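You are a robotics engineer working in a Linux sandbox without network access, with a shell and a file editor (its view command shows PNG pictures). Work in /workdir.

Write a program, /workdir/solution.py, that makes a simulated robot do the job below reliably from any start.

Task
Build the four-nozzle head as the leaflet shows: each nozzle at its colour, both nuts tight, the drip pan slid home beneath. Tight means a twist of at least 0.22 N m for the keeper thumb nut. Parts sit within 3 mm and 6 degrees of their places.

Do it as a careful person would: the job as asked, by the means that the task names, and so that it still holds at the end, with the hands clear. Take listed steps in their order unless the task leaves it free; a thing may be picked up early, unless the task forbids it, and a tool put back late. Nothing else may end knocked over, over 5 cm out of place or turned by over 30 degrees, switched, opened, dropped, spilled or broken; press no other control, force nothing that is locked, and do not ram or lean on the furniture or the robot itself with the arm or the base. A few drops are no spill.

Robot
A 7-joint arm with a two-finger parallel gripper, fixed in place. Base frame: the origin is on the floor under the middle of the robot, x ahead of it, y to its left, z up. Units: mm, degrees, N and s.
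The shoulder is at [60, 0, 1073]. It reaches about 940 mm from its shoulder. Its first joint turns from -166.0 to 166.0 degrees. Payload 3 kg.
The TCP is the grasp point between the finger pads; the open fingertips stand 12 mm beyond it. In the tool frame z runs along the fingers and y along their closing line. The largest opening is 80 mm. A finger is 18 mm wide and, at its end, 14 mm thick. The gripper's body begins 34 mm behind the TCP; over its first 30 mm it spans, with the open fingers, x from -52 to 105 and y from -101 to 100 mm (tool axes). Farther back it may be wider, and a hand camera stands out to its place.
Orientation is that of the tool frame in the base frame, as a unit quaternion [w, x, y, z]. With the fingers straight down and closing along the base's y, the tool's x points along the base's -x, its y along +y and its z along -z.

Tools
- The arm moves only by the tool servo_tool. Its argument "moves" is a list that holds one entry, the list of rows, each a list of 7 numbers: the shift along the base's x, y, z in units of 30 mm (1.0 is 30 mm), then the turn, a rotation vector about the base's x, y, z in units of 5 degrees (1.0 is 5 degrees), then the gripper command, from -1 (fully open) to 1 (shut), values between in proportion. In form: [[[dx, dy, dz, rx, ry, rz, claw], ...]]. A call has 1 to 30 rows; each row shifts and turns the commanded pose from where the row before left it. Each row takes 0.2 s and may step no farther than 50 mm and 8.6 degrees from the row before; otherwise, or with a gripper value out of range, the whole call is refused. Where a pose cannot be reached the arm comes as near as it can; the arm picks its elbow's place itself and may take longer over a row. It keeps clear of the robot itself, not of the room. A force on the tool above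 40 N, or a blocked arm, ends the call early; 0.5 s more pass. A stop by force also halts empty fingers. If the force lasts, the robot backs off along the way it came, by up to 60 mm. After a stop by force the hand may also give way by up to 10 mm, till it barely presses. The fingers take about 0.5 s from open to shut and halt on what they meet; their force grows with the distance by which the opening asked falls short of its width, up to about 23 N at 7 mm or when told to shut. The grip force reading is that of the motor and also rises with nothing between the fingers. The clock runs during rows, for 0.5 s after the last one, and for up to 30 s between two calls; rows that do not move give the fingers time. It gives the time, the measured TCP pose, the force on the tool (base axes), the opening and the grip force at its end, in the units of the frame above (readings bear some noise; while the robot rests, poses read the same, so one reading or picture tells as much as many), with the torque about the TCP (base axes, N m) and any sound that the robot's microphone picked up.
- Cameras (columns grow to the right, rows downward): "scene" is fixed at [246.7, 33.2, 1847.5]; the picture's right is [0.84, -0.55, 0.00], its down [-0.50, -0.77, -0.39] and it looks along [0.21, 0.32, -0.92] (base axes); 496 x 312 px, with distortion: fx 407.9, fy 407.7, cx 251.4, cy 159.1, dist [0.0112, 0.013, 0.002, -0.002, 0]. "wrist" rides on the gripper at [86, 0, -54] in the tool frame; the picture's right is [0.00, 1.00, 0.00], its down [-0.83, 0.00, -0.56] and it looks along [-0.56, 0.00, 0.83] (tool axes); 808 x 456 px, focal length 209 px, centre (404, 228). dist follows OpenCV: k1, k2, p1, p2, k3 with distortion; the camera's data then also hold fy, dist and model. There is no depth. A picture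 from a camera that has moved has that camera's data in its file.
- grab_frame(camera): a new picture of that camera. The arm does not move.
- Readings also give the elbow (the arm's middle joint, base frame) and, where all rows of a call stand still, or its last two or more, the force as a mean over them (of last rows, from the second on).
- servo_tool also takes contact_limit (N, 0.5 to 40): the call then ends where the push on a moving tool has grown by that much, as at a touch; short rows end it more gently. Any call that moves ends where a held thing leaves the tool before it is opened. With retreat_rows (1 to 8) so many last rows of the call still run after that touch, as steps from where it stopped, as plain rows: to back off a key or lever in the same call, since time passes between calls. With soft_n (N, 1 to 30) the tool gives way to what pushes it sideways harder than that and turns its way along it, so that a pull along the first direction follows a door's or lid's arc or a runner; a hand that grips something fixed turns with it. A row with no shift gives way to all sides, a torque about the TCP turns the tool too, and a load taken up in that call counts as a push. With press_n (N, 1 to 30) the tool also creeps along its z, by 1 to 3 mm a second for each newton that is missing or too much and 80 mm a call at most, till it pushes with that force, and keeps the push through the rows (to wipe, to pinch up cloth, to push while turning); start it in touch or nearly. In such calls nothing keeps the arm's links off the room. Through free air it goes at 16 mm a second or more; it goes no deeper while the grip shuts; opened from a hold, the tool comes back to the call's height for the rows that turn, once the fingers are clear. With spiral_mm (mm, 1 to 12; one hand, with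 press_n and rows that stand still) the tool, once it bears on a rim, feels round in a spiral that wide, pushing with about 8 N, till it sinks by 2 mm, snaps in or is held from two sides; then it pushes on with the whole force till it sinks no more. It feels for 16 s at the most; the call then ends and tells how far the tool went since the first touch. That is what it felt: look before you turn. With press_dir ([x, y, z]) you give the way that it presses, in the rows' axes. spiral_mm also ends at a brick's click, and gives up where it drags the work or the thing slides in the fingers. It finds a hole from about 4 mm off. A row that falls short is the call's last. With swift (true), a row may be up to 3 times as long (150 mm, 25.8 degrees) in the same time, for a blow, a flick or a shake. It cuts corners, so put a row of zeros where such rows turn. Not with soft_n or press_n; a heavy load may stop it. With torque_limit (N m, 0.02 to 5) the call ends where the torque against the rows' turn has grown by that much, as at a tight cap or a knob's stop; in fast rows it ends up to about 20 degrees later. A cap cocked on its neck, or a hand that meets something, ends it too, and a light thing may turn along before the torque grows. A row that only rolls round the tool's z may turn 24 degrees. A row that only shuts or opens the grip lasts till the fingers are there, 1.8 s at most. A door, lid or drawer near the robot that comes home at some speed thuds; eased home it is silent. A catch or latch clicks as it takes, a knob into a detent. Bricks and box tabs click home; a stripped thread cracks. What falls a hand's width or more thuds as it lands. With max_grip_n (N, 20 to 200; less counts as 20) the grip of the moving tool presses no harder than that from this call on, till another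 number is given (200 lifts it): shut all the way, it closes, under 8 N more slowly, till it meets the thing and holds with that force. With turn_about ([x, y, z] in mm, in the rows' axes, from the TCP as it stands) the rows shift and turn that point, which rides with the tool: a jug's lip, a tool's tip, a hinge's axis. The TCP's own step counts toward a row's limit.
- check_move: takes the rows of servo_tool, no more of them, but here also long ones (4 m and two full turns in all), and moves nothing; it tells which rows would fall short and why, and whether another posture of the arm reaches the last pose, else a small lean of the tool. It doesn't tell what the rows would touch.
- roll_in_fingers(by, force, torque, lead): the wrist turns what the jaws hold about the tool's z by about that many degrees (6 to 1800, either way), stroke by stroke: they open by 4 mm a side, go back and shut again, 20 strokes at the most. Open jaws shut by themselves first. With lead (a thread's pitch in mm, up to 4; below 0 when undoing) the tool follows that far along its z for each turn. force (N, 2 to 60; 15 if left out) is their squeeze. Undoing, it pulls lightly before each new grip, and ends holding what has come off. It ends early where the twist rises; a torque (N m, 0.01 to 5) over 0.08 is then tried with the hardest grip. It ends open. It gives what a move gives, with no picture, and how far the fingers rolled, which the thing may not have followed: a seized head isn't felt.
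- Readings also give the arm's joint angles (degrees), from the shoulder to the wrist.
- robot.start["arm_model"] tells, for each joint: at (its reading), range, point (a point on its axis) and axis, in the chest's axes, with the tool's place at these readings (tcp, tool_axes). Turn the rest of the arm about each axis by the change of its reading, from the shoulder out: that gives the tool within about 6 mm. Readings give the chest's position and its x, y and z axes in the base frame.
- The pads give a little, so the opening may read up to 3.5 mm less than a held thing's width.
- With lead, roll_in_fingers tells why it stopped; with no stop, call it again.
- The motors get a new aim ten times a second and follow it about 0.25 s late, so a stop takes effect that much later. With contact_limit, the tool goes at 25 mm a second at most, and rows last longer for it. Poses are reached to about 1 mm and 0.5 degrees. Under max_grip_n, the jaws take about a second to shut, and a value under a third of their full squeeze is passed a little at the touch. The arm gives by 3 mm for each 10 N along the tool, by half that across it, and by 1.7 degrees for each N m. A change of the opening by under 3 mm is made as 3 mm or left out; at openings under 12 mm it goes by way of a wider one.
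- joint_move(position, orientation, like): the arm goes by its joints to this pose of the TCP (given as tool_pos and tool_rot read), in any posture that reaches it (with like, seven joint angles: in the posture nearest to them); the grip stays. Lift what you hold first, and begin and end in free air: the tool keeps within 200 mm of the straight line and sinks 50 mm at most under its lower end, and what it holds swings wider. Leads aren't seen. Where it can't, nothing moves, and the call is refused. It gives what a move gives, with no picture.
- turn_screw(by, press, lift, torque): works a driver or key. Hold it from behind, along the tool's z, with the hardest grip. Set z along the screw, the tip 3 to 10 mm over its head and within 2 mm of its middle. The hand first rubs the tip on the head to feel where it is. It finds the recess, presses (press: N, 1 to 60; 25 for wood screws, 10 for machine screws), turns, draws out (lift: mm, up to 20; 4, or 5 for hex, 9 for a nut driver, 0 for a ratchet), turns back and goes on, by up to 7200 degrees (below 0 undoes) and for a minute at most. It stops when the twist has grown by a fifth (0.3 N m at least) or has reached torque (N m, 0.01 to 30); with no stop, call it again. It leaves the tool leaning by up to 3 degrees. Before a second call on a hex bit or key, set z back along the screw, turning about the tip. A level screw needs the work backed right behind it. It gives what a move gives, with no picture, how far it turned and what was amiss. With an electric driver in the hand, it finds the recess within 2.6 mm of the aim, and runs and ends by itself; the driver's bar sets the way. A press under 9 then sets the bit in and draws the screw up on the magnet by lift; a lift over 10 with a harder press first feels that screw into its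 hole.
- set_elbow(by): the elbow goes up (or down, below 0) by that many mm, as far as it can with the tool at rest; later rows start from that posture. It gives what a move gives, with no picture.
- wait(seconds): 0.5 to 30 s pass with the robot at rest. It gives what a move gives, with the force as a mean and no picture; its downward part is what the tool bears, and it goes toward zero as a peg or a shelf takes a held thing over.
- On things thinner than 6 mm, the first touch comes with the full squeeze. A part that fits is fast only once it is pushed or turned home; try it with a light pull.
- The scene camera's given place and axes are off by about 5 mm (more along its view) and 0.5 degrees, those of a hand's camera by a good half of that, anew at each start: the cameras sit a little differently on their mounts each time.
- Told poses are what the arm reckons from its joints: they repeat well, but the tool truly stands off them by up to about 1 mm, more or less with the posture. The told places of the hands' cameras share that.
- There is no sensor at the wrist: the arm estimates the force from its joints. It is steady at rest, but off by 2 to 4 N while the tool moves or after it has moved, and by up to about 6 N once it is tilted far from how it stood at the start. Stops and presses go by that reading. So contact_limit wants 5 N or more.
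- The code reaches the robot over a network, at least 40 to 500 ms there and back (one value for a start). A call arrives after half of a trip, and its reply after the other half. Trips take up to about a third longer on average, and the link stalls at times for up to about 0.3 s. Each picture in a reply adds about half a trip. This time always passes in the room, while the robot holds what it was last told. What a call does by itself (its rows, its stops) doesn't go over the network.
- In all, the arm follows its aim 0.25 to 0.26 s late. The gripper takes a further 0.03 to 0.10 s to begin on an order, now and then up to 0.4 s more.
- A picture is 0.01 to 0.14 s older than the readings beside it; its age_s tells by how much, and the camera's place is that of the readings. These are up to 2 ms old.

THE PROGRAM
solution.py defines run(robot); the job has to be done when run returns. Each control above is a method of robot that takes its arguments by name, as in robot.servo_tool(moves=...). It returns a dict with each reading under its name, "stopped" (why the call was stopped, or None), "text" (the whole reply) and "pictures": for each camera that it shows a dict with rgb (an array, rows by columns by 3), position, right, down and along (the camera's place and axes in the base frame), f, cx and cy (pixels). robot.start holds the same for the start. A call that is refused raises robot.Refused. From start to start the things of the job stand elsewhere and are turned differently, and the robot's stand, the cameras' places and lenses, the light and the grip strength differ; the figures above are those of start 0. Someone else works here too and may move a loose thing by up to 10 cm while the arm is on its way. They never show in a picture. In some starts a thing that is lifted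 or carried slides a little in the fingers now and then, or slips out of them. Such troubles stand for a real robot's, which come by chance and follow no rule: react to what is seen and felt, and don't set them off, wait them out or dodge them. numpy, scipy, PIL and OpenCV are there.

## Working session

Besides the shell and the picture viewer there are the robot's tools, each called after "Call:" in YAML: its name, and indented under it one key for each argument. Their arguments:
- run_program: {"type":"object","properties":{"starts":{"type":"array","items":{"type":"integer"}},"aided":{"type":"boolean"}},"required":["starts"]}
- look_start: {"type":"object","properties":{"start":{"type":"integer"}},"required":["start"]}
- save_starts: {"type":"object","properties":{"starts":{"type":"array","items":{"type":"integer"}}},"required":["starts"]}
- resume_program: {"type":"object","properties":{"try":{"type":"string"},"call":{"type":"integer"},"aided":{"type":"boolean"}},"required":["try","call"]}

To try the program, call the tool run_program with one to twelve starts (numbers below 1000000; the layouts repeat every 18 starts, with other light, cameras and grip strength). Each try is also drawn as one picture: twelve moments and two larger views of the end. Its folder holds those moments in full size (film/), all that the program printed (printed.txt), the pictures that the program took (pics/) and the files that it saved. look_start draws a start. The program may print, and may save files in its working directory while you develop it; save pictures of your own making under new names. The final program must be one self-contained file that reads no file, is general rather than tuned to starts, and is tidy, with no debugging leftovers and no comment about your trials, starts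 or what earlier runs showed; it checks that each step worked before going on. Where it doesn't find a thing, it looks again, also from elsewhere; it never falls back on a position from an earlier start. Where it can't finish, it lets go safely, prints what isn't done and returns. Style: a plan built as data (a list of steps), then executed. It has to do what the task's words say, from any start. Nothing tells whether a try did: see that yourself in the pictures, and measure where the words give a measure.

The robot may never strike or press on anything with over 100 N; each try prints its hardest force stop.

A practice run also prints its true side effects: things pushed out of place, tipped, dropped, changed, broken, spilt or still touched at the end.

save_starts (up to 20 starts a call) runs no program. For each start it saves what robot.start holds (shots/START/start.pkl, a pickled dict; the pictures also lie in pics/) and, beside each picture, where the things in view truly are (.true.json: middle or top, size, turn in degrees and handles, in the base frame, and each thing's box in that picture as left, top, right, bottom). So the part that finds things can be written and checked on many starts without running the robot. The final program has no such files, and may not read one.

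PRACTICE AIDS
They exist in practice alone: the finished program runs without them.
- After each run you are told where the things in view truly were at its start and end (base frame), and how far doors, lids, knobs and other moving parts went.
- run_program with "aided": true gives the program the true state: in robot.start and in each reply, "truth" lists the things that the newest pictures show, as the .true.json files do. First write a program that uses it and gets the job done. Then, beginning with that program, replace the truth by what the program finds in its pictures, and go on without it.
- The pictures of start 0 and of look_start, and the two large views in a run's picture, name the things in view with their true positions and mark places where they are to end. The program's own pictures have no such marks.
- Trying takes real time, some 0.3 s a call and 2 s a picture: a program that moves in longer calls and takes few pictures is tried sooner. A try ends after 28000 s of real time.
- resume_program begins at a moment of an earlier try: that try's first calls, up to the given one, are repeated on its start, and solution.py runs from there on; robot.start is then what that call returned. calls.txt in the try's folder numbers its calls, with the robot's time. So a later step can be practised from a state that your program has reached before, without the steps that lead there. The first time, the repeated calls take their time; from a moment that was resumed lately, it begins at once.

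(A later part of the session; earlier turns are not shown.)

```bash
cd /workdir && wc -l src/*.py && cat src/a_geometry.py src/b_vision.py
```

```text
  330 src/a_geometry.py
  220 src/b_vision.py
  153 src/c_arm.py
  182 src/d_bench.py
  253 src/e_plan.py
  310 src/f_job.py
  235 src/g_build.py
 1683 total
"""Builds the four-nozzle head: pan, bushes, nozzles, spacers, keeper bar, thumb nuts.

The hand camera finds every part by matching a model of its edges to the pictures. Each move is
checked against a model of the bench before it is made, and each step is checked once it is done.
Units are mm, degrees and N. A pose is a 4 x 4 matrix in the base frame.
"""
import copy
import functools
import itertools
from collections import namedtuple

import cv2
import numpy as np
from scipy.spatial.transform import Rotation

# ---------------------------------------------------------------- geometry

TABLE = 740.0
UP = np.array([0.0, 0.0, 1.0])
FAR = 30.0


def turn(axis, degrees):
    return Rotation.from_euler(axis, degrees, degrees=True).as_matrix()


def pose(position=(0, 0, 0), rotation=np.eye(3)):
    T = np.eye(4)
    T[:3, :3], T[:3, 3] = rotation, position
    return T


def flat(x, y, yaw=0.0, z=TABLE):
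    return pose((x, y, z), turn("z", yaw))


def inverse(T):
    return pose(-T[:3, :3].T @ T[:3, 3], T[:3, :3].T)


def apply(T, points):
    return np.asarray(points, float) @ T[:3, :3].T + T[:3, 3]


def shifted(T, offset):
    return pose(T[:3, 3] + offset, T[:3, :3])


def nudged(T, step, pivot):
    """T moved by step: a shift, then a rotation vector in degrees about the pivot."""
    R = Rotation.from_rotvec(step[3:], degrees=True).as_matrix()
    return pose(R @ (T[:3, 3] - pivot) + pivot + step[:3], R @ T[:3, :3])


def unit(v):
    return v / (np.linalg.norm(v, axis=-1, keepdims=True) + 1e-12)


def bearing(v):
    return float(np.degrees(np.arctan2(v[1], v[0])))


def towards(degrees):
    return np.array([np.cos(np.radians(degrees)), np.sin(np.radians(degrees)), 0.0])


def angle(a, b):
    return float(np.degrees(np.arccos(np.clip(unit(a) @ unit(b), -1, 1))))


def wrapped(degrees):
    return (degrees + 180.0) % 360.0 - 180.0


def apart(a, b):
    """The horizontal distance between two points."""
    return float(np.hypot(a[0] - b[0], a[1] - b[1]))


class Block:
    """A box, or the upright cylinder in it, placed by the pose of its middle."""

    def __init__(self, T, half, is_round=False):
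        self.T, self.half, self.is_round = T, np.asarray(half, float), is_round

    def placed(self, T):
        return Block(T @ self.T, self.half, self.is_round)

    def distance(self, points):
        local = (points - self.T[:3, 3]) @ self.T[:3, :3]
        q = np.abs(local) - self.half
        if self.is_round:
            q = np.stack([np.hypot(local[..., 0], local[..., 1]) - self.half[0], q[..., 2]], -1)
        return np.linalg.norm(np.maximum(q, 0), axis=-1) + np.minimum(q.max(-1), 0)

    def hides(self, points, eye, grow):
        """Which of the points lie behind the box, grown by so much, as seen from the eye."""
        back = inverse(self.T)
        start = apply(back, eye)
        way = apply(back, points) - start + 1e-9
        a, b = (-self.half - grow - start) / way, (self.half + grow - start) / way
        enter, leave = np.minimum(a, b).max(-1), np.maximum(a, b).min(-1)
        return (enter < leave) & (enter < 1) & (leave > 0)

    def skin(self, spacing=np.inf):
        """Points over the surface; without a spacing, just enough to span its outline."""
        ticks = [np.linspace(-h, h, 2 + int(2 * h / spacing)) for h in self.half]
        if self.is_round:
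            around = np.linspace(0, 2 * np.pi, 16, endpoint=False)
            local = [(self.half[0] * np.cos(a), self.half[0] * np.sin(a), z)
                     for a in around for z in ticks[2]]
        else:
            local = np.array(list(itertools.product(*ticks)))
            local = local[(np.abs(local) >= self.half - 1e-6).any(1)]
        return apply(self.T, local)


def box(x, y, z):
    """A block from its spans; a single number spans that far to both sides."""
    spans = np.array([(-s, s) if np.isscalar(s) else s for s in (x, y, z)], float)
    return Block(pose(spans.mean(1)), np.abs(spans[:, 1] - spans[:, 0]) / 2)


def post(radius, z, x=0.0):
    return Block(pose((x, 0, np.mean(z))), (radius, radius, (z[1] - z[0]) / 2), True)


def line(a, b, spacing=6.0):
    """Points along an edge, with their tangents."""
    a, b = np.array(a, float), np.array(b, float)
    n = max(3, int(np.linalg.norm(b - a) / spacing))
    return a + ((np.arange(n) + 0.5) / n)[:, None] * (b - a), np.tile(unit(b - a), (n, 1))


def ring(radius, z, x=0.0, n=24):
    a = np.linspace(0, 2 * np.pi, n, endpoint=False)
    points = np.c_[x + radius * np.cos(a), radius * np.sin(a), np.full(n, z)]
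    return points, unit(np.roll(points, -1, 0) - np.roll(points, 1, 0))


def rectangle(x, y, z):
    y0, y1 = (-y, y) if np.isscalar(y) else y
    corners = [(-x, y0, z), (x, y0, z), (x, y1, z), (-x, y1, z)]
    return [line(corners[i - 1], corners[i]) for i in range(4)]


def joined(edges):
    return tuple(np.vstack(column) for column in zip(*edges))


class Shape:
    """A thing made of blocks, with the edges and the plan (see search) by which it is recognised."""

    def __init__(self, name, blocks, edges=(), plan=(), colour="any"):
        self.name, self.blocks, self.plan, self.colour = name, blocks, plan, colour
        self.fixed_edges = joined(edges) if edges else None
        self.skin = np.vstack([block.skin(12) for block in blocks])
        self.low, self.high = self.skin.min(0), self.skin.max(0)
        self.middle = (self.low + self.high) / 2
        self.core = np.vstack([0.75 * block.skin(12) + 0.25 * block.T[:3, 3] for block in blocks])

    def gap(self, points):
        """The least distance to points given in the shape's own frame, up to FAR."""
        near = points[((points > self.low - FAR) & (points < self.high + FAR)).all(1)]
        return min(FAR, *(b.distance(near).min() for b in self.blocks)) if len(near) else FAR

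    def edges(self, eye):
        """The edge points and tangents that an eye, given in the shape's own frame, can see."""
        points, tangents = self.fixed_edges
        seen = ~np.any([b.hides(points, eye, -1.0) for b in self.blocks], 0)
        return points[seen], tangents[seen]

    def hulls(self):
        """Groups of points whose convex hulls make up the shape."""
        return [block.skin() for block in self.blocks]


class Turned(Shape):
    """A round thing given by its profile of (z, radius, depth of five lobes), and its bore.

    spot is the (z, radius) of a ball inside it that shows its colour, seam those of a colour's border.
    """

    def __init__(self, name, profile, spot, colour, bore=None, seam=None):
        self.profile = np.array([(*p, 0.0)[:3] for p in profile], float)
        self.profile[:, 0] += 1e-3 * np.arange(len(profile))
        self.spot, self.bore, self.seam = spot, bore, seam
        self.sections = [(a, b) for a, b in zip(self.profile, self.profile[1:]) if b[0] - a[0] > 0.1]
        blocks = [post(max(a[1], b[1]), (a[0], b[0])) for a, b in self.sections]
        super().__init__(name, blocks, (), [(spot[0], colour, [post(spot[1], (-9, 9))])], colour)

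    def resting(self, lean):
        """Its pose on a level top, spot over the origin, with its axis leaning so far towards x."""
        R = turn("y", lean)
        lowest = (self.profile[:, 0] * R[2, 2] - self.profile[:, 1] * abs(R[2, 0])).min()
        return pose((-R[0, 2] * self.spot[0], 0, -lowest), R)

    def leans(self):
        """The leans at which it can come to rest: one for each long side of its outline's hull."""
        outline = np.vstack([self.profile[:, :2], self.profile[:, :2] * (1, -1)])
        hull = cv2.convexHull(np.float32(outline))[:, 0]
        sides = [b - a for a, b in zip(hull, np.roll(hull, -1, 0))
                 if np.linalg.norm(b - a) > 0.15 * np.ptp(outline[:, 0])]
        leans = {round(angle(np.array([-side[1], side[0]]), np.array([1.0, 0]))) for side in sides}
        return sorted(leans if np.ptp(outline[:len(self.profile), 1]) else leans - {180})

    def radius(self, z, around):
        heights, radii, lobes = self.profile.T
        return (np.interp(z, heights, radii)
                - np.interp(z, heights, lobes) * (1 - np.cos(5 * around)) / 2)

    def section(self, z, n=40):
        return ring(self.radius(z, np.linspace(0, 2 * np.pi, n, endpoint=False)), z, n=n)

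    def contains(self, points):
        x, y, z = np.moveaxis(points, -1, 0)
        return ((np.hypot(x, y) < self.radius(z, np.arctan2(y, x)) - 0.12)
                & (z > self.profile[0, 0] + 0.1) & (z < self.profile[-1, 0] - 0.1))

    def edges(self, eye):
        """The outline as seen from the eye, and the near halves of the bore's rim and of the seam."""
        edges = [self.section(z) for z in self.profile[:, 0]]
        if np.hypot(eye[0], eye[1]) > 1.5 * self.profile[:, 1].max():
            for a, b in self.sections:
                if b[0] - a[0] > 3:
                    ends = [self.section(z, 120)[0] for z in (a[0], b[0])]
                    sideways = [np.cross(unit((e - eye) * (1, 1, 0)), eye)[:, 2] for e in ends]
                    for pick in (np.argmin, np.argmax):
                        edges.append(line(*(e[pick(s)] for e, s in zip(ends, sideways)), 2.5))
        points, tangents = joined(edges)
        steps = np.r_[0.5:4:0.5, 4:20:1.0, 20:130:3.0]
        sight = points[:, None] + np.r_[-steps, steps][:, None] * unit(eye - points)[:, None]
        outline = ~self.contains(sight).any(1)
        edges = [(points[outline], tangents[outline])]
        rims = [(z, self.bore) for z, side in ((self.profile[0, 0], -1), (self.profile[-1, 0], 1))
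                if self.bore and side * unit(eye - (0, 0, z))[2] > 0.25]
        for z, radius in rims + [self.seam] * bool(self.seam):
            points, tangents = ring(radius, z)
            near = points[:, :2] @ eye[:2] > radius ** 2
            edges.append((points[near], tangents[near]))
        return joined(edges)

    def hulls(self):
        return [np.vstack([self.section(a[0], 20)[0], self.section(b[0], 20)[0]])
                for a, b in self.sections]


# ---------------------------------------------------------------- the parts and the hand

HOLES = (-90.0, -30.0, 30.0, 90.0)
STUDS = (-145.0, 145.0)
PLATE_TOP, BRIDGE_TOP, STUD_TOP = 10.0, 110.0, 145.0
CADDY_TOP, SLOTS = 80.0, (-75.0, -25.0, 25.0, 75.0)

FRAME = Shape(
    "frame",
    [box(165, (-78, 45.5), (0, PLATE_TOP)), box(165, 22, (98, BRIDGE_TOP)), box(128, (31, 37), (PLATE_TOP, 18))]
    + [box((122 * s, 128 * s), (-38, 31), (PLATE_TOP, 18)) for s in (-1, 1)]
    + [post(10, (PLATE_TOP, 98), x) for x in STUDS] + [post(4, (BRIDGE_TOP, STUD_TOP), x) for x in STUDS],
    rectangle(164.9, 22.1, BRIDGE_TOP) + rectangle(164.5, (-77.9, 45.4), 9.1)
    + [ring(12.15, BRIDGE_TOP, x) for x in HOLES],
    [(9, "any", [box(165, (-78, 45), 9)]), (105, "any", [box(165, 22, 9)])])
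KEEPER = Shape(
    "keeper bar", [box(163, 18, (0, 10))],
    rectangle(162.9, 18.15, 10) + [ring(11, 10, x) for x in HOLES] + [ring(4.3, 10, x, 12) for x in STUDS],
    [(8, "any", [box(163, 18, 9)])])
PAN = Shape(
    "drip pan", [box(120, 28, (0, 18)), box(6, (-64, -28), (0, 22))],
    rectangle(119.8, 28, 17.8) + rectangle(119.5, 27.5, 0.6) + rectangle(6.15, (-63.7, -29), 21.6)
    + [line((x, y, 1), (x, y, 17), 4) for x in (-119.7, 119.7) for y in (-27.7, 27.7)]
    + [line((x, -63.7, 1), (x, -63.7, 21), 4) for x in (-6, 6)],
    [(15, "any", [box(120, 28, 9), box(6, (-64, -28), 9)])])
CADDY = Shape(
    "caddy", [box(102, 22, (66, CADDY_TOP)), box(108, 40, (0, 3))]
    + [box((92 * s, 102 * s), 22, (3, 66)) for s in (-1, 1)],
    rectangle(101.8, 21.8, CADDY_TOP) + rectangle(107.5, 40.2, 3),
    [(2, "any", [box(108, 40, 9)]), (78, "any", [box(102, 22, 9)]),
     (125, "cap", [post(9, (-9, 9), x) for x in SLOTS])])
LEAFLET = Shape(
    "leaflet", [box(211, (0, 304), (-3, 0)).placed(pose(rotation=turn("x", 60.6))), box(211, (0, 193), (0, 3)),
                box(211, (145, 193), (0, 130))],
    [line(a, b, 14) for a, b in itertools.pairwise(
        [(-211, 0, 1), (211, 0, 1), (211, 149.5, 265), (-211, 149.5, 265), (-211, 0, 1)])],
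    [(2, "any", [box(211, (0, 190), 9)]), (130, "any", [box(211, (73, 150), 9)])])
BUSH = Turned("guide bush", [(0, 11.2), (14.5, 12.3), (14.5, 17.1), (24, 17.1)], (16, 15), "grey", bore=8.3)
SPACER = Turned("spacer", [(0, 11.1), (15, 11.1)], (8, 10), "orange", bore=4.4)
NUT = Turned("thumb nut", [(0, 8.2), (13, 8.2), (13, 16.3, 2.8), (24, 16.1, 2.8)], (16, 14), "black")
NOZZLE_BODY = [(-47, 6.25), (0, 6.25), (0, 14), (4.7, 14), (4.7, 8.8), (24, 8.8), (24, 9.3), (53, 9.3), (56, 6.5)]
NOZZLES = {colour: Turned(f"{colour} nozzle", [(-72.5, tip), (-64, tip), *NOZZLE_BODY], (38, 9), colour,
                          seam=(24, 9.3))
           for colour, tip in (("yellow", 2.5), ("red", 3.5), ("green", 4.5), ("blue", 5.5))}
APRON = Shape("way in for the pan", [box(124, (-88, -70), (0, 60)), box(32, (-126, -70), (0, 60))])
SURROUNDS = box(165, 126, (0, 60))

SHOULDER = np.array([60.0, 0.0, 1073.0])
FINGERTIP = 12.0
CAMERA = pose((86.3, 0, -54.0), turn("y", -34.1) @ turn("z", 90))
PALM = [box(22, 101, (-50, -34)), box(31, 101, (-100, -50)), box((-52, -28), 18, (-86, -46)),
        box((30, 78), 6, (-100, -66)), box(13, 13, (-24, 3)).placed(CAMERA),
        post(45, (-160, -100)), box(40, (-90, 0), (-142, -100)), box(12, (40, 106), (-120, -90)),
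        post(60, (-265, -160))]
WRIST = Shape("wrist", [post(54, (-56, 100)), post(46, (100, 128))])


def fingers(opening):
    y = opening / 2
    return [box(9, (s * (y + a), s * (y + b)), z) for s in (-1, 1)
            for a, b, z in ((0, 14.5, (-5, FINGERTIP)), (8, 20, (-13, -5)), (12, 26.5, (-34, -13)))]


@functools.cache
def hand_shape(opening):
    return Shape("hand", PALM + fingers(opening))


class Thing:
    """Something on the bench: loose until it is built in, confirmed once found again where it was."""

    def __init__(self, shape, T, loose=True):
        self.shape, self.T, self.loose, self.confirmed = shape, T, loose, False

    @property
    def middle(self):
        return apply(self.T, self.shape.middle)

    @property
    def blocks(self):
        return [block.placed(self.T) for block in self.shape.blocks]


# ---------------------------------------------------------------- pictures

MAT_TINT = np.array([0.26, 0.11])


class View:
    """One picture with the place of its camera; mount corrects where the hand camera sits."""

    def __init__(self, picture, opening=None, mount=np.eye(4)):
        self.focal = np.array([picture["f"], picture.get("fy", picture["f"])])
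        self.centre = np.array([picture["cx"], picture["cy"]], float)
        rgb = np.asarray(picture["rgb"])
        if picture.get("dist") is not None:
            lens = np.array([[self.focal[0], 0, self.centre[0]], [0, self.focal[1], self.centre[1]], [0, 0, 1]])
            rgb = cv2.undistort(rgb, lens, np.asarray(picture["dist"], float))
        self.image = cv2.GaussianBlur(rgb.astype(np.float32), (0, 0), 0.7)
        self.size = rgb.shape[:2]
        axes = np.array([picture["right"], picture["down"], picture["along"]], float).T
        self.told = pose(picture["position"], Rotation.from_matrix(axes).as_matrix())
        self.on_hand = opening is not None
        self.tool = self.told @ inverse(CAMERA)
        self.hand = [b.placed(self.tool) for b in PALM[:2] + fingers(opening)] if self.on_hand else []
        self.remount(mount)
        self.open = ~self.paint([b.skin() for b in self.hand], 4)
        self.colours = self.sort_colours()

    def remount(self, mount):
        self.T = self.told @ mount if self.on_hand else self.told
        self.eye = self.T[:3, 3]

    def sort_colours(self):
        """Masks of the bench's colours, with the white balance and the brightness taken from the mat."""
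        smooth = cv2.GaussianBlur(self.image, (0, 0), 0.6) + 6
        red, green, blue = np.moveaxis(np.log(smooth), -1, 0)
        a, b = green - red, green - blue
        greenish = self.open & (a > 0.2) & (a < 0.45) & (b > -0.03) & (b < 0.2)
        if greenish.sum() > 300:
            a, b = a - np.median(a[greenish]) + MAT_TINT[0], b - np.median(b[greenish]) + MAT_TINT[1]
        light = green - np.median(green[greenish if greenish.sum() > 300 else self.open])
        black = light < -0.85
        mat = (np.hypot(a - MAT_TINT[0] - 0.02, b - MAT_TINT[1] - 0.01) < 0.145) & ~black
        caps = {"red": (a < -0.45) & (b < 0.35) & (b > -0.45), "yellow": (a > -0.3) & (a < 0.08) & (b > 0.5),
                "green": (a > 0.55) & (b > 0.27), "blue": (b < -0.4) & (a > 0.15)}
        return {**caps, "cap": np.any(list(caps.values()), 0), "mat": mat, "any": ~mat,
                "grey": (np.abs(a) < 0.25) & (np.abs(b) < 0.3) & ~mat & (light > -0.45),
                "black": black & (np.abs(a) < 0.45) & (b < 0.35) & (b > -0.55),
                "orange": (a < -0.3) & (b > 0.4) & (b > -0.6 * a)}

    def project(self, points):
        local = (np.asarray(points, float) - self.eye) @ self.T[:3, :3]
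        return self.centre + self.focal * local[..., :2] / np.maximum(local[..., 2:], 1.0)

    def rays(self, pixels):
        xy = (np.asarray(pixels, float) - self.centre) / self.focal
        return np.concatenate([xy, np.ones_like(xy[..., :1])], -1) @ self.T[:3, :3].T

    def on_level(self, pixels, z):
        rays = self.rays(pixels)
        return self.eye + rays * (z - self.eye[2]) / np.minimum(rays[..., 2:], -1e-3)

    def shows(self, points, blocks=(), grow=-1.2):
        """Which points are in the picture and behind neither the hand nor the blocks, grown by so much."""
        u, v = np.moveaxis(self.project(points), -1, 0)
        seen = (u > 4) & (u < self.size[1] - 5) & (v > 4) & (v < self.size[0] - 5)
        for block in self.hand:
            seen &= ~block.hides(points, self.eye, 0.7)
        for block in blocks:
            seen &= ~block.hides(points, self.eye, grow)
        return seen

    def paint(self, hulls, grow=0):
        """The mask that groups of points cover with their convex hulls."""
        mask = np.zeros(self.size, np.uint8)
        for points in hulls:
            ahead = (points - self.eye) @ self.T[:3, 2] > 5
            if ahead.sum() > 2:
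                pixels = np.clip(self.project(points[ahead]), -8000, 8000)
                cv2.fillConvexPoly(mask, cv2.convexHull(np.round(pixels * 8).astype(np.int32)), 1, shift=3)
        if grow:
            mask = cv2.dilate(mask, cv2.getStructuringElement(cv2.MORPH_ELLIPSE, (2 * grow + 1,) * 2))
        return mask > 0

    def silhouette(self, things, grow=0):
        return self.paint([apply(t.T, hull) for t in things for hull in t.shape.hulls()], grow)

    def sample(self, image, pixels):
        pixels = np.clip(pixels, -9999, 9999).astype(np.float32)
        return cv2.remap(image, pixels[..., 0], pixels[..., 1], cv2.INTER_LINEAR)

    def share(self, colour, points):
        """The share of the points at which the picture shows this colour."""
        return float(self.sample(np.float32(self.colours[colour]), self.project(points)[None]).mean())

    def tint(self, point, beside):
        """The logarithms of green over red and green over blue at a point, less those of a grey beside it."""
        red, green, blue = np.log(self.sample(self.image, self.project([[point, beside]]))[0].T + 6)
        return -np.diff([green - red, green - blue])[:, 0]

    def edges_of(self, shape, T, blocks=()):
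        """The points of a shape's edges that show, and the edges' normals in the picture."""
        points, tangents = shape.edges(apply(inverse(T), self.eye))
        points, tangents = apply(T, points), tangents @ T[:3, :3].T
        seen = self.shows(points, blocks)
        points = points[seen]
        along = unit(self.project(points + 0.3 * tangents[seen]) - self.project(points))
        return points, along[:, ::-1] * (-1, 1)

    def match(self, points, normals, reach):
        """How far along its normal each point lies from a picture edge; NaN where there is none."""
        steps = np.arange(-reach - 0.75, reach + 0.76, 0.25)
        across = self.project(points)[:, None] + steps[:, None] * normals[:, None]
        along = (normals[:, ::-1] * (1, -1))[:, None]
        profile = sum(self.sample(self.image, across + k * along) for k in (-1, 0, 1)) / 3
        slope = cv2.GaussianBlur(np.linalg.norm(profile[:, 4:] - profile[:, :-4], axis=2), (7, 1), 1.5,
                                 borderType=cv2.BORDER_REPLICATE)
        before, here, after = slope[:, :-2], slope[:, 1:-1], slope[:, 2:]
        offsets = steps[3:-3] + 0.125 * (before - after) / np.minimum(before - 2 * here + after, -1e-6)
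        peaks = (here >= before) & (here > after) & (here > 5)
        worth = np.where(peaks, np.sqrt(here) * np.exp(-0.5 * (steps[3:-3] / reach) ** 2), 0)
        best = (np.arange(len(points)), worth.argmax(1))
        return np.where(peaks[best], offsets[best], np.nan)

    def sensitivity(self, points, normals):
        """Pixels along the normals for each mm that the points move."""
        local = (points - self.eye) @ self.T[:3, :3]
        scaled = normals * self.focal / local[:, 2:]
        return np.c_[scaled, -(scaled * local[:, :2]).sum(1) / local[:, 2]] @ self.T[:3, :3].T


Fit = namedtuple("Fit", "T support count")
ON_TABLE = (30, 30, 0.5, 0, 0, 30)


def robust_step(rows, errors, spread, offset, scale):
    """Least squares that ignores stray matches, with a prior of this spread about the offset."""
    free = spread > 0
    prior = np.diag(1 / spread[free] ** 2)
    rows, step = rows[:, free], np.zeros(len(spread))
    for width in (3 * scale, 2 * scale, scale, scale, scale):
        weights = 1 / (1 + ((errors - rows @ step[free]) / width) ** 2) ** 2 / (2.5 * scale) ** 2
        step[free] = np.linalg.solve(rows.T @ (rows * weights[:, None]) + prior,
                                     rows.T @ (errors * weights) - prior @ offset[free])
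    return step


def fit(shape, T, views, spread=ON_TABLE, blocks=(), reaches=(5, 3, 2, 1.5), heading=0.0, mount=None):
    """Moves a pose till the shape's edges lie on those of the pictures.

    spread says how far it may go, along and about level axes with x towards the heading. Given a
    mount, the hand camera's seat is adjusted too, in place. support is the share of matching edges.
    """
    spread = np.r_[spread, [5, 5, 5, 0.6, 0.6, 0.6] if mount is not None else []].astype(float)
    offset, axes = np.zeros(len(spread)), turn("z", heading)
    for reach in (*reaches, None):
        pivot, rows, errors = apply(T, shape.middle), [], []
        for view in views:
            points, normals = view.edges_of(shape, T, blocks)
            if len(points):
                pull = view.sensitivity(points, normals)
                columns = [pull @ axes, np.radians(np.cross(points - pivot, pull)) @ axes]
                if mount is not None:
                    columns += [-pull @ view.T[:3, :3],
                                -np.radians(np.cross(points - view.eye, pull)) @ view.T[:3, :3]]
                rows.append(np.hstack(columns))
                errors.append(view.match(points, normals, reach or 1.5))
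        if not rows:
            return Fit(T, 0.0, 0)
        rows, errors = np.vstack(rows), np.concatenate(errors)
        found = np.isfinite(errors)
        if reach is None:
            return Fit(T, float(np.mean(np.abs(np.where(found, errors, 9)) < 0.7)), len(errors))
        step = robust_step(rows[found], errors[found], spread, offset, max(0.6, reach / 3))
        offset += step
        T = nudged(T, np.r_[axes @ step[:3], axes @ step[3:6]], pivot)
        if mount is not None:
            mount[:] = mount @ nudged(np.eye(4), step[6:], np.zeros(3))
            for view in views:
                view.remount(mount)


CELL = 4.0


def grid_about(middle, reach):
    ticks = np.arange(-(reach // CELL), reach // CELL + 1) * CELL
    return np.stack([*np.meshgrid(ticks + middle[0], ticks + middle[1]), np.zeros((len(ticks),) * 2)], -1)


def levelled(views, masks, usable, points):
    """Each picture's vote at these points: 1 in its mask, -1 outside it, 0 where it can't tell."""
    return np.array([view.sample(np.float32((mask * 2.0 - 1) * ok), view.project(points))
                     for view, mask, ok in zip(views, masks, usable)])


def search(plan, views, usable, grid, allowed, yaws, count):
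    """The likeliest places of a thing, with scores up to 1, found by sliding its plan over the bench.

    The plan lists (height, colour, blocks): at that height they show that colour, with mat around.
    """
    scores = np.zeros((len(yaws), *grid.shape[:2]), np.float32)
    for height, colour, blocks in plan:
        points = grid + (TABLE + height) * UP
        votes = levelled(views, [v.colours[colour] for v in views], usable, points)
        body = np.where(allowed, votes.sum(0) / np.maximum(np.abs(votes).sum(0), 1), np.float32(-0.5))
        votes = levelled(views, [v.colours["mat"] for v in views], usable, points)
        mat = np.where(votes.max(0) > 0, votes.max(0), votes.min(0))
        patch = grid_about((0, 0), 24 + max(np.linalg.norm(b.skin()[:, :2], axis=1).max() for b in blocks))
        for score, yaw in zip(scores, yaws):
            distance = np.min([b.distance(patch @ turn("z", yaw)) for b in blocks], 0)
            for image, kernel, weight in ((body, distance < -2, 0.65), (mat, abs(distance - 12) < 7, 0.35)):
                score += cv2.filter2D(image, -1, np.float32(kernel * weight / kernel.sum()),
                                      borderType=cv2.BORDER_CONSTANT)
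    best, places = scores.max(0) / len(plan), []
    for _ in range(count):
        i, j = np.unravel_index(best.argmax(), best.shape)
        places.append((float(best[i, j]), flat(*grid[i, j, :2], yaws[scores[:, i, j].argmax()])))
        best[np.linalg.norm(grid - grid[i, j], axis=-1) < 28] = -1
    return places
```

```bash
cd /workdir && cat src/c_arm.py src/d_bench.py
```

```text
# ---------------------------------------------------------------- the arm

class Trouble(Exception):
    """An attempt went wrong; the step may be tried again."""


class Dropped(Trouble):
    """The part has left the fingers."""


def stance(position, heading, tilt=0.0):
    """Where the hand stands: its TCP, the way its camera faces, and its fingers' lean that way."""
    midway = bearing(position - SHOULDER) + 45
    return np.array([*position, midway + wrapped(heading - midway), tilt], float)


def tool(s):
    return pose(s[:3], turn("z", s[3]) @ turn("y", 180 - s[4]))


def stance_of(T):
    heading = bearing(T[:3, 1]) - 90
    return stance(T[:3, 3], heading, bearing((-T[2, 2], T[:3, 2] @ towards(heading))))


def moved(s, offset):
    return s + np.r_[offset, 0, 0]


def between(a, b, step, degrees):
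    """Evenly spaced stances from just after a up to b."""
    n = max(1.0, np.linalg.norm(b[:3] - a[:3]) / step, np.linalg.norm(b[3:] - a[3:]) / degrees)
    return list(np.linspace(a, b, int(np.ceil(n)) + 1)[1:])


def wrist_of(s):
    """The wrist's pose with the elbow up, and how much room the joints then have (1 is ample)."""
    pointing = tool(s)[:3, 2]
    flange = s[:3] - 207 * pointing - SHOULDER
    azimuth = bearing(flange)
    radial = towards(azimuth)
    outward = unit(radial - (radial @ pointing) * pointing)
    span = flange - 88 * outward
    length = np.linalg.norm(span)
    bend = np.degrees(np.arccos(min(1, (length ** 2 + 393 ** 2 - 327 ** 2) / (2 * 393 * length)))) + 12
    wrist_bend = bearing((span @ radial, span[2])) - bend - bearing((pointing @ radial, pointing[2]))
    room = min((712 - length) / 25, (length - 208) / 25, (wrapped(wrist_bend) + 24) / 20,
               (156 - abs(s[3] - azimuth - 45)) / 20)
    return pose(SHOULDER + span, np.c_[outward, pointing, np.cross(outward, pointing)]), room


class Arm:
    """Moves the hand and keeps track of the pose that the robot was last told to hold."""

    def __init__(self, robot):
        self.robot, self.claw, self.mount = robot, 80.0, np.eye(4)
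        self.read(robot.start)

    def read(self, reply):
        w, x, y, z = reply["tool_rot"]
        self.reply = reply
        self.T = self.aim = pose(reply["tool_pos"], Rotation.from_quat((x, y, z, w)).as_matrix())
        self.force, self.opening = np.array(reply["force"]), reply["opening"]

    @property
    def stance(self):
        return stance_of(self.aim)

    def call(self, control, **arguments):
        try:
            self.read(getattr(self.robot, control)(**arguments))
        except self.robot.Refused as refusal:
            raise Trouble(f"the robot refused a move: {refusal}") from refusal
        return self.reply["stopped"]

    def follow(self, stances, **options):
        """Runs one row for each stance. Returns why the arm stopped early, or None."""
        for first in range(0, len(stances), 30):
            rows, aim = [], self.aim
            for s in stances[first:first + 30]:
                T = tool(s)
                spin = Rotation.from_matrix(T[:3, :3] @ aim[:3, :3].T).as_rotvec(degrees=True)
                rows.append([*((T[:3, 3] - aim[:3, 3]) / 30).tolist(), *(spin / 5).tolist(), 1 - self.claw / 40])
                aim = T
            stopped = self.call("servo_tool", moves=[rows], **options)
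            if stopped and "left the tool" in stopped:
                raise Dropped("the part slipped out of the fingers")
            if stopped or "out of reach" in self.reply["text"]:
                return stopped or "out of reach"
            if "press_n" not in options:
                self.aim = aim
        return None

    def move(self, *stances, step=45.0, **options):
        path = [self.stance]
        for s in stances:
            path += between(path[-1], s, step, min(7.5, step))
        stopped = self.follow(path[1:], **options)
        if stopped:
            raise Trouble(f"the arm was stopped: {stopped}")

    def rise(self, height):
        self.move(moved(self.stance, height * UP), step=18)

    def settle(self, s):
        """Goes to a stance slowly, and makes up for what the arm still stands off it."""
        self.move(s, step=8)
        error = s[:3] - self.T[:3, 3]
        if 0.7 < np.linalg.norm(error) < 4:
            self.aim = shifted(self.aim, -0.7 * error)
            self.move(s, step=8)

    def reckon(self):
        """In free air: starts anew from the measured pose, should the aim have strayed from it."""
        if np.linalg.norm(self.aim[:3, 3] - self.T[:3, 3]) > 1.8:
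            self.aim = self.T

    def advance(self, s, way):
        """Goes gently to a stance, and along the way a little past it, till the hand bears on something.

        Returns how far short of the stance that was.
        """
        if not self.follow(between(self.stance, moved(s, -1.5 * way), 8, 5), contact_limit=12):
            free = self.force
            for depth in (0.5, 2.0, 3.5, 5.0):
                self.move(moved(s, depth * way), step=2)
                note("advance", depth, (self.aim[:3, 3] - self.T[:3, 3]) @ way, (free - self.force) @ way)
                if (self.aim[:3, 3] - self.T[:3, 3]) @ way > 1.0 or (free - self.force) @ way > 5:
                    break
        return float((s[:3] - self.T[:3, 3]) @ way)

    def turn_back(self, heading, wrist):
        """Turns the hand back to a heading, at which its last joint had this reading, the way it came."""
        s, near = self.stance, heading + wrist - self.reply["joint angles"][6]
        s[3] = near + wrapped(s[3] - near)
        self.follow(between(s, np.r_[s[:3], heading, 0], 45, 7.5))

    def ease(self):
        """Takes the load off whatever the hand bears on."""
        self.move(np.r_[self.T[:3, 3], self.stance[3:]], step=3)

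    def grip(self, opening):
        self.claw = float(np.clip(opening, 0, 80))
        self.follow([self.stance])

    def look(self):
        picture = self.robot.grab_frame(camera="wrist")["pictures"]["wrist"]
        return View(picture, self.opening, self.mount)

    def scene(self):
        return View(self.robot.grab_frame(camera="scene")["pictures"]["scene"])


# ---------------------------------------------------------------- the bench

STOCK = {FRAME: 1, PAN: 1, KEEPER: 1, CADDY: 1, LEAFLET: 1, **{n: 1 for n in NOZZLES.values()},
         BUSH: 4, SPACER: 2, NUT: 2}
SURE = 0.42


class Bench:
    """What stands where, as last seen."""

    def __init__(self):
        self.things, self.lost, self.grid, self.inland = [], [], None, None

    def all(self, shape):
        return [thing for thing in self.things if thing.shape is shape]

    def loose(self, shape):
        return [thing for thing in self.all(shape) if thing.loose]

    def missing(self):
        return [shape for shape, count in STOCK.items() if len(self.all(shape)) < count]

    def others(self, *things):
        return [thing for thing in self.things if thing not in things]

    def blocks(self, *but):
        return [block for thing in self.others(*but) for block in thing.blocks]

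    def outline(self, views):
        """Maps the table top, as each cell's distance from its edge."""
        points = np.vstack([view.on_level(np.argwhere(cv2.erode(
            np.uint8(view.colours["mat"] & view.open), np.ones((9, 9))))[::7, ::-1], TABLE) for view in views])
        points = points[np.linalg.norm(points - SHOULDER, axis=1) < 1400]
        if len(points) < 200:
            raise Trouble("the bench's mat is not in sight")
        middle = (points.min(0) + points.max(0)) / 2
        self.grid = grid_about(middle, 780)
        top = np.zeros(self.grid.shape[:2], np.uint8)
        cv2.fillConvexPoly(top, cv2.convexHull(np.int32((points - self.grid[0, 0])[:, :2] / CELL)), 1)
        inside, outside = (cv2.distanceTransform(mask, cv2.DIST_L2, 3) for mask in (top, 1 - top))
        self.inland = CELL * (inside - outside)

    def from_edge(self, points):
        cells = np.clip(np.int32(np.round((points - self.grid[0, 0])[..., :2] / CELL)), 0, len(self.grid) - 1)
        return self.inland[cells[..., 1], cells[..., 0]]

    def lose(self, thing):
        """Strikes a thing off, and notes where to begin looking for it."""
        self.things = self.others(thing)
        self.lost = [other for other in self.lost if other is not thing] + [thing]

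    def strike_off(self, views, but=None):
        """Loses the loose things in whose place the pictures show bare mat. Returns whether any."""
        gone = []
        for thing, view in itertools.product(self.others(but), views):
            if thing.loose and not thing.confirmed and thing not in gone:
                core = apply(thing.T, thing.shape.core)
                near = np.linalg.norm(core - view.eye, axis=1) < 380
                seen = core[near & view.shows(core, self.blocks(thing), 3)]
                if (len(seen) > len(core) / 3 and view.share("mat", seen) > 0.5
                        and fit(thing.shape, thing.T, [view], (3, 3, 0, 0, 0, 3), reaches=(2,)).support < SURE):
                    note("gone", thing.shape.name, thing.T, view.share("mat", seen))
                    gone.append(thing)
        for thing in gone:
            self.lose(thing)
        return bool(gone)

    def take_stock(self, views, shapes=STOCK, fallen=False):
        """Looks in the pictures for whatever is not accounted for, if need be in any resting pose."""
        for shape in shapes:
            if shape in NOZZLES.values():
                self.find_in_caddy(shape, views)
            if shape in self.missing():
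                if isinstance(shape, Turned) and (fallen or shape in NOZZLES.values()):
                    self.find_fallen(shape, views)
                else:
                    self.find(shape, STOCK[shape] - len(self.all(shape)), views)
        for old in self.lost:
            for thing in self.loose(old.shape):
                thing.confirmed |= apart(thing.middle, old.middle) < 5
        self.lost = [thing for thing in self.lost if thing.shape in self.missing()]

    def find(self, shape, wanted, views):
        usable = [view.open & ~view.silhouette(self.things, 2) for view in views]
        yaws = [0] if isinstance(shape, Turned) else np.arange(0, 360 if shape in (FRAME, PAN) else 180, 5)
        if shape is LEAFLET and self.all(FRAME):
            yaws = bearing(self.all(FRAME)[0].T[:3, 0]) + np.arange(-40, 41, 4)
        found = []
        for score, T in search(shape.plan, views, usable, self.grid, self.inland > -20, yaws, wanted + 3):
            if score > 0.3 and (shape is LEAFLET or apart(T[:3, 3], SHOULDER) < 960):
                result = fit(shape, T, views, blocks=self.blocks(), reaches=(8, 5, 3, 2))
                found.append((score + 0.4 * result.support, result.T))
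                note("found", shape.name, round(score, 2), round(result.support, 2), result.T)
        for worth, T in sorted(found, key=lambda entry: -entry[0]):
            thing = Thing(shape, T, shape not in (FRAME, LEAFLET))
            if (worth > 0.65 and len(self.all(shape)) < STOCK[shape]
                    and all(apart(thing.middle, twin.middle) > 20 for twin in self.loose(shape))):
                self.things.append(thing)

    def find_in_caddy(self, shape, views):
        for caddy, x in itertools.product(self.all(CADDY), SLOTS):
            T = caddy.T @ pose((x, 0, CADDY_TOP))
            cap = apply(T, [(0, 0, z) for z in (46, 49, 52)])
            shares = [view.share(shape.colour, cap) for view in views if view.shows(cap).all()]
            if not self.all(shape) and shares and np.mean(shares) > 0.4:
                self.things.append(Thing(shape, T))

    def level_at(self, point):
        """The height of the table, or of the frame's plate where that lies under the point."""
        plate = self.all(FRAME)[0].blocks[0]
        return TABLE + PLATE_TOP * (plate.distance(np.r_[point[:2], TABLE + 5]) < 0)

    def find_fallen(self, shape, views):
        """Finds a round part by its colour, and then the resting pose that fits the pictures best."""
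        alike = [t for t in self.things if shape is BUSH or t.shape.colour == shape.colour]
        usable = [view.open & ~view.silhouette(alike, 2) for view in views]
        plan = [(13, shape.colour, [post(shape.spot[1], (-9, 9))])]
        for score, spot in search(plan, views, usable, self.grid, self.inland > -20, [0], 3):
            if score > 0.15 and shape in self.missing():
                spot[2, 3] = self.level_at(spot[:3, 3])
                fits = []
                for lean in shape.leans():
                    poses = [spot @ flat(0, 0, yaw, 0) @ shape.resting(lean)
                             for yaw in ((0, 24, 48) if lean in (0, 180) else range(0, 360, 15))]
                    poses.sort(key=lambda T: -self.overlap(Thing(shape, T), views, usable))
                    fits += [fit(shape, T, views, (8, 8, 1, 0, 0, 15), self.blocks(), (8, 5, 3, 2, 1.5))
                             for T in poses[:6]]
                worths = [f.support + self.overlap(Thing(shape, f.T), views, usable) for f in fits]
                best = fits[int(np.argmax(worths))]
                note("fallen", shape.name, score, best.T, best.support, best.count, np.array(worths))
                if best.support > 0.4 and max(worths) > 0.95:
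                    self.things.append(Thing(shape, best.T))

    @staticmethod
    def overlap(thing, views, usable):
        """How well a thing's outline and the patch that it stands on in the pictures agree, up to 1."""
        shared = either = 0
        for view, ok in zip(views, usable):
            drawn = view.silhouette([thing])
            around_it = view.paint([apply(thing.T, thing.shape.skin)], 12) & ok
            patch = view.colours[thing.shape.colour] | view.colours["any"] & drawn
            shared += np.count_nonzero(drawn & patch & around_it)
            either += np.count_nonzero((drawn | patch) & around_it)
        return shared / max(either, 1)

    def free_spots(self, part, room, count):
        """Places within easy reach with so much bare table around them, the nearest to the part first."""
        points = self.grid[::6, ::6].reshape(-1, 3) + (TABLE + 8) * UP
        reach = np.hypot(*(points - SHOULDER)[:, :2].T)
        points = points[(reach > 380) & (reach < 690) & (self.from_edge(points) > 70)]
        blocks = self.blocks(part) + [SURROUNDS.placed(self.all(FRAME)[0].T)]
        gaps = np.min([block.distance(points + h * UP) - h / 2 for block in blocks for h in (0, 90)], 0)
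        gaps = np.minimum(gaps, self.from_edge(points))
        cost = np.hypot(*(points - part.middle)[:, :2].T) + 12 * np.maximum(room - gaps, 0)
        spots = []
        for point in points[np.argsort(cost)]:
            if len(spots) < count and all(apart(point, spot) > 45 for spot in spots):
                spots.append(point)
        return spots

    def gap(self, shape, T, but=()):
        """The least distance between a shape at this pose and the things on the bench, up to FAR."""
        least = FAR
        for thing in self.others(*but):
            to_shape = inverse(T) @ thing.T
            spans = np.linalg.norm(shape.high - shape.low) + np.linalg.norm(thing.shape.high - thing.shape.low)
            if np.linalg.norm(apply(to_shape, thing.shape.middle) - shape.middle) < spans / 2 + FAR:
                least = min(least, shape.gap(apply(to_shape, thing.shape.skin)),
                            thing.shape.gap(apply(inverse(to_shape), shape.skin)))
        return least

    def clearance(self, s, opening, but=(), least_room=0.0):
        """How far the hand at this stance is from everything; far below zero if out of reach."""
        T = tool(s)
        wrist, room = wrist_of(s)
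        if room < least_room:
            return -FAR
        hand = hand_shape(round(opening))
        return min(self.gap(hand, T, but), self.gap(WRIST, wrist, but),
                   apply(T, hand.skin)[:, 2].min() - TABLE)
```

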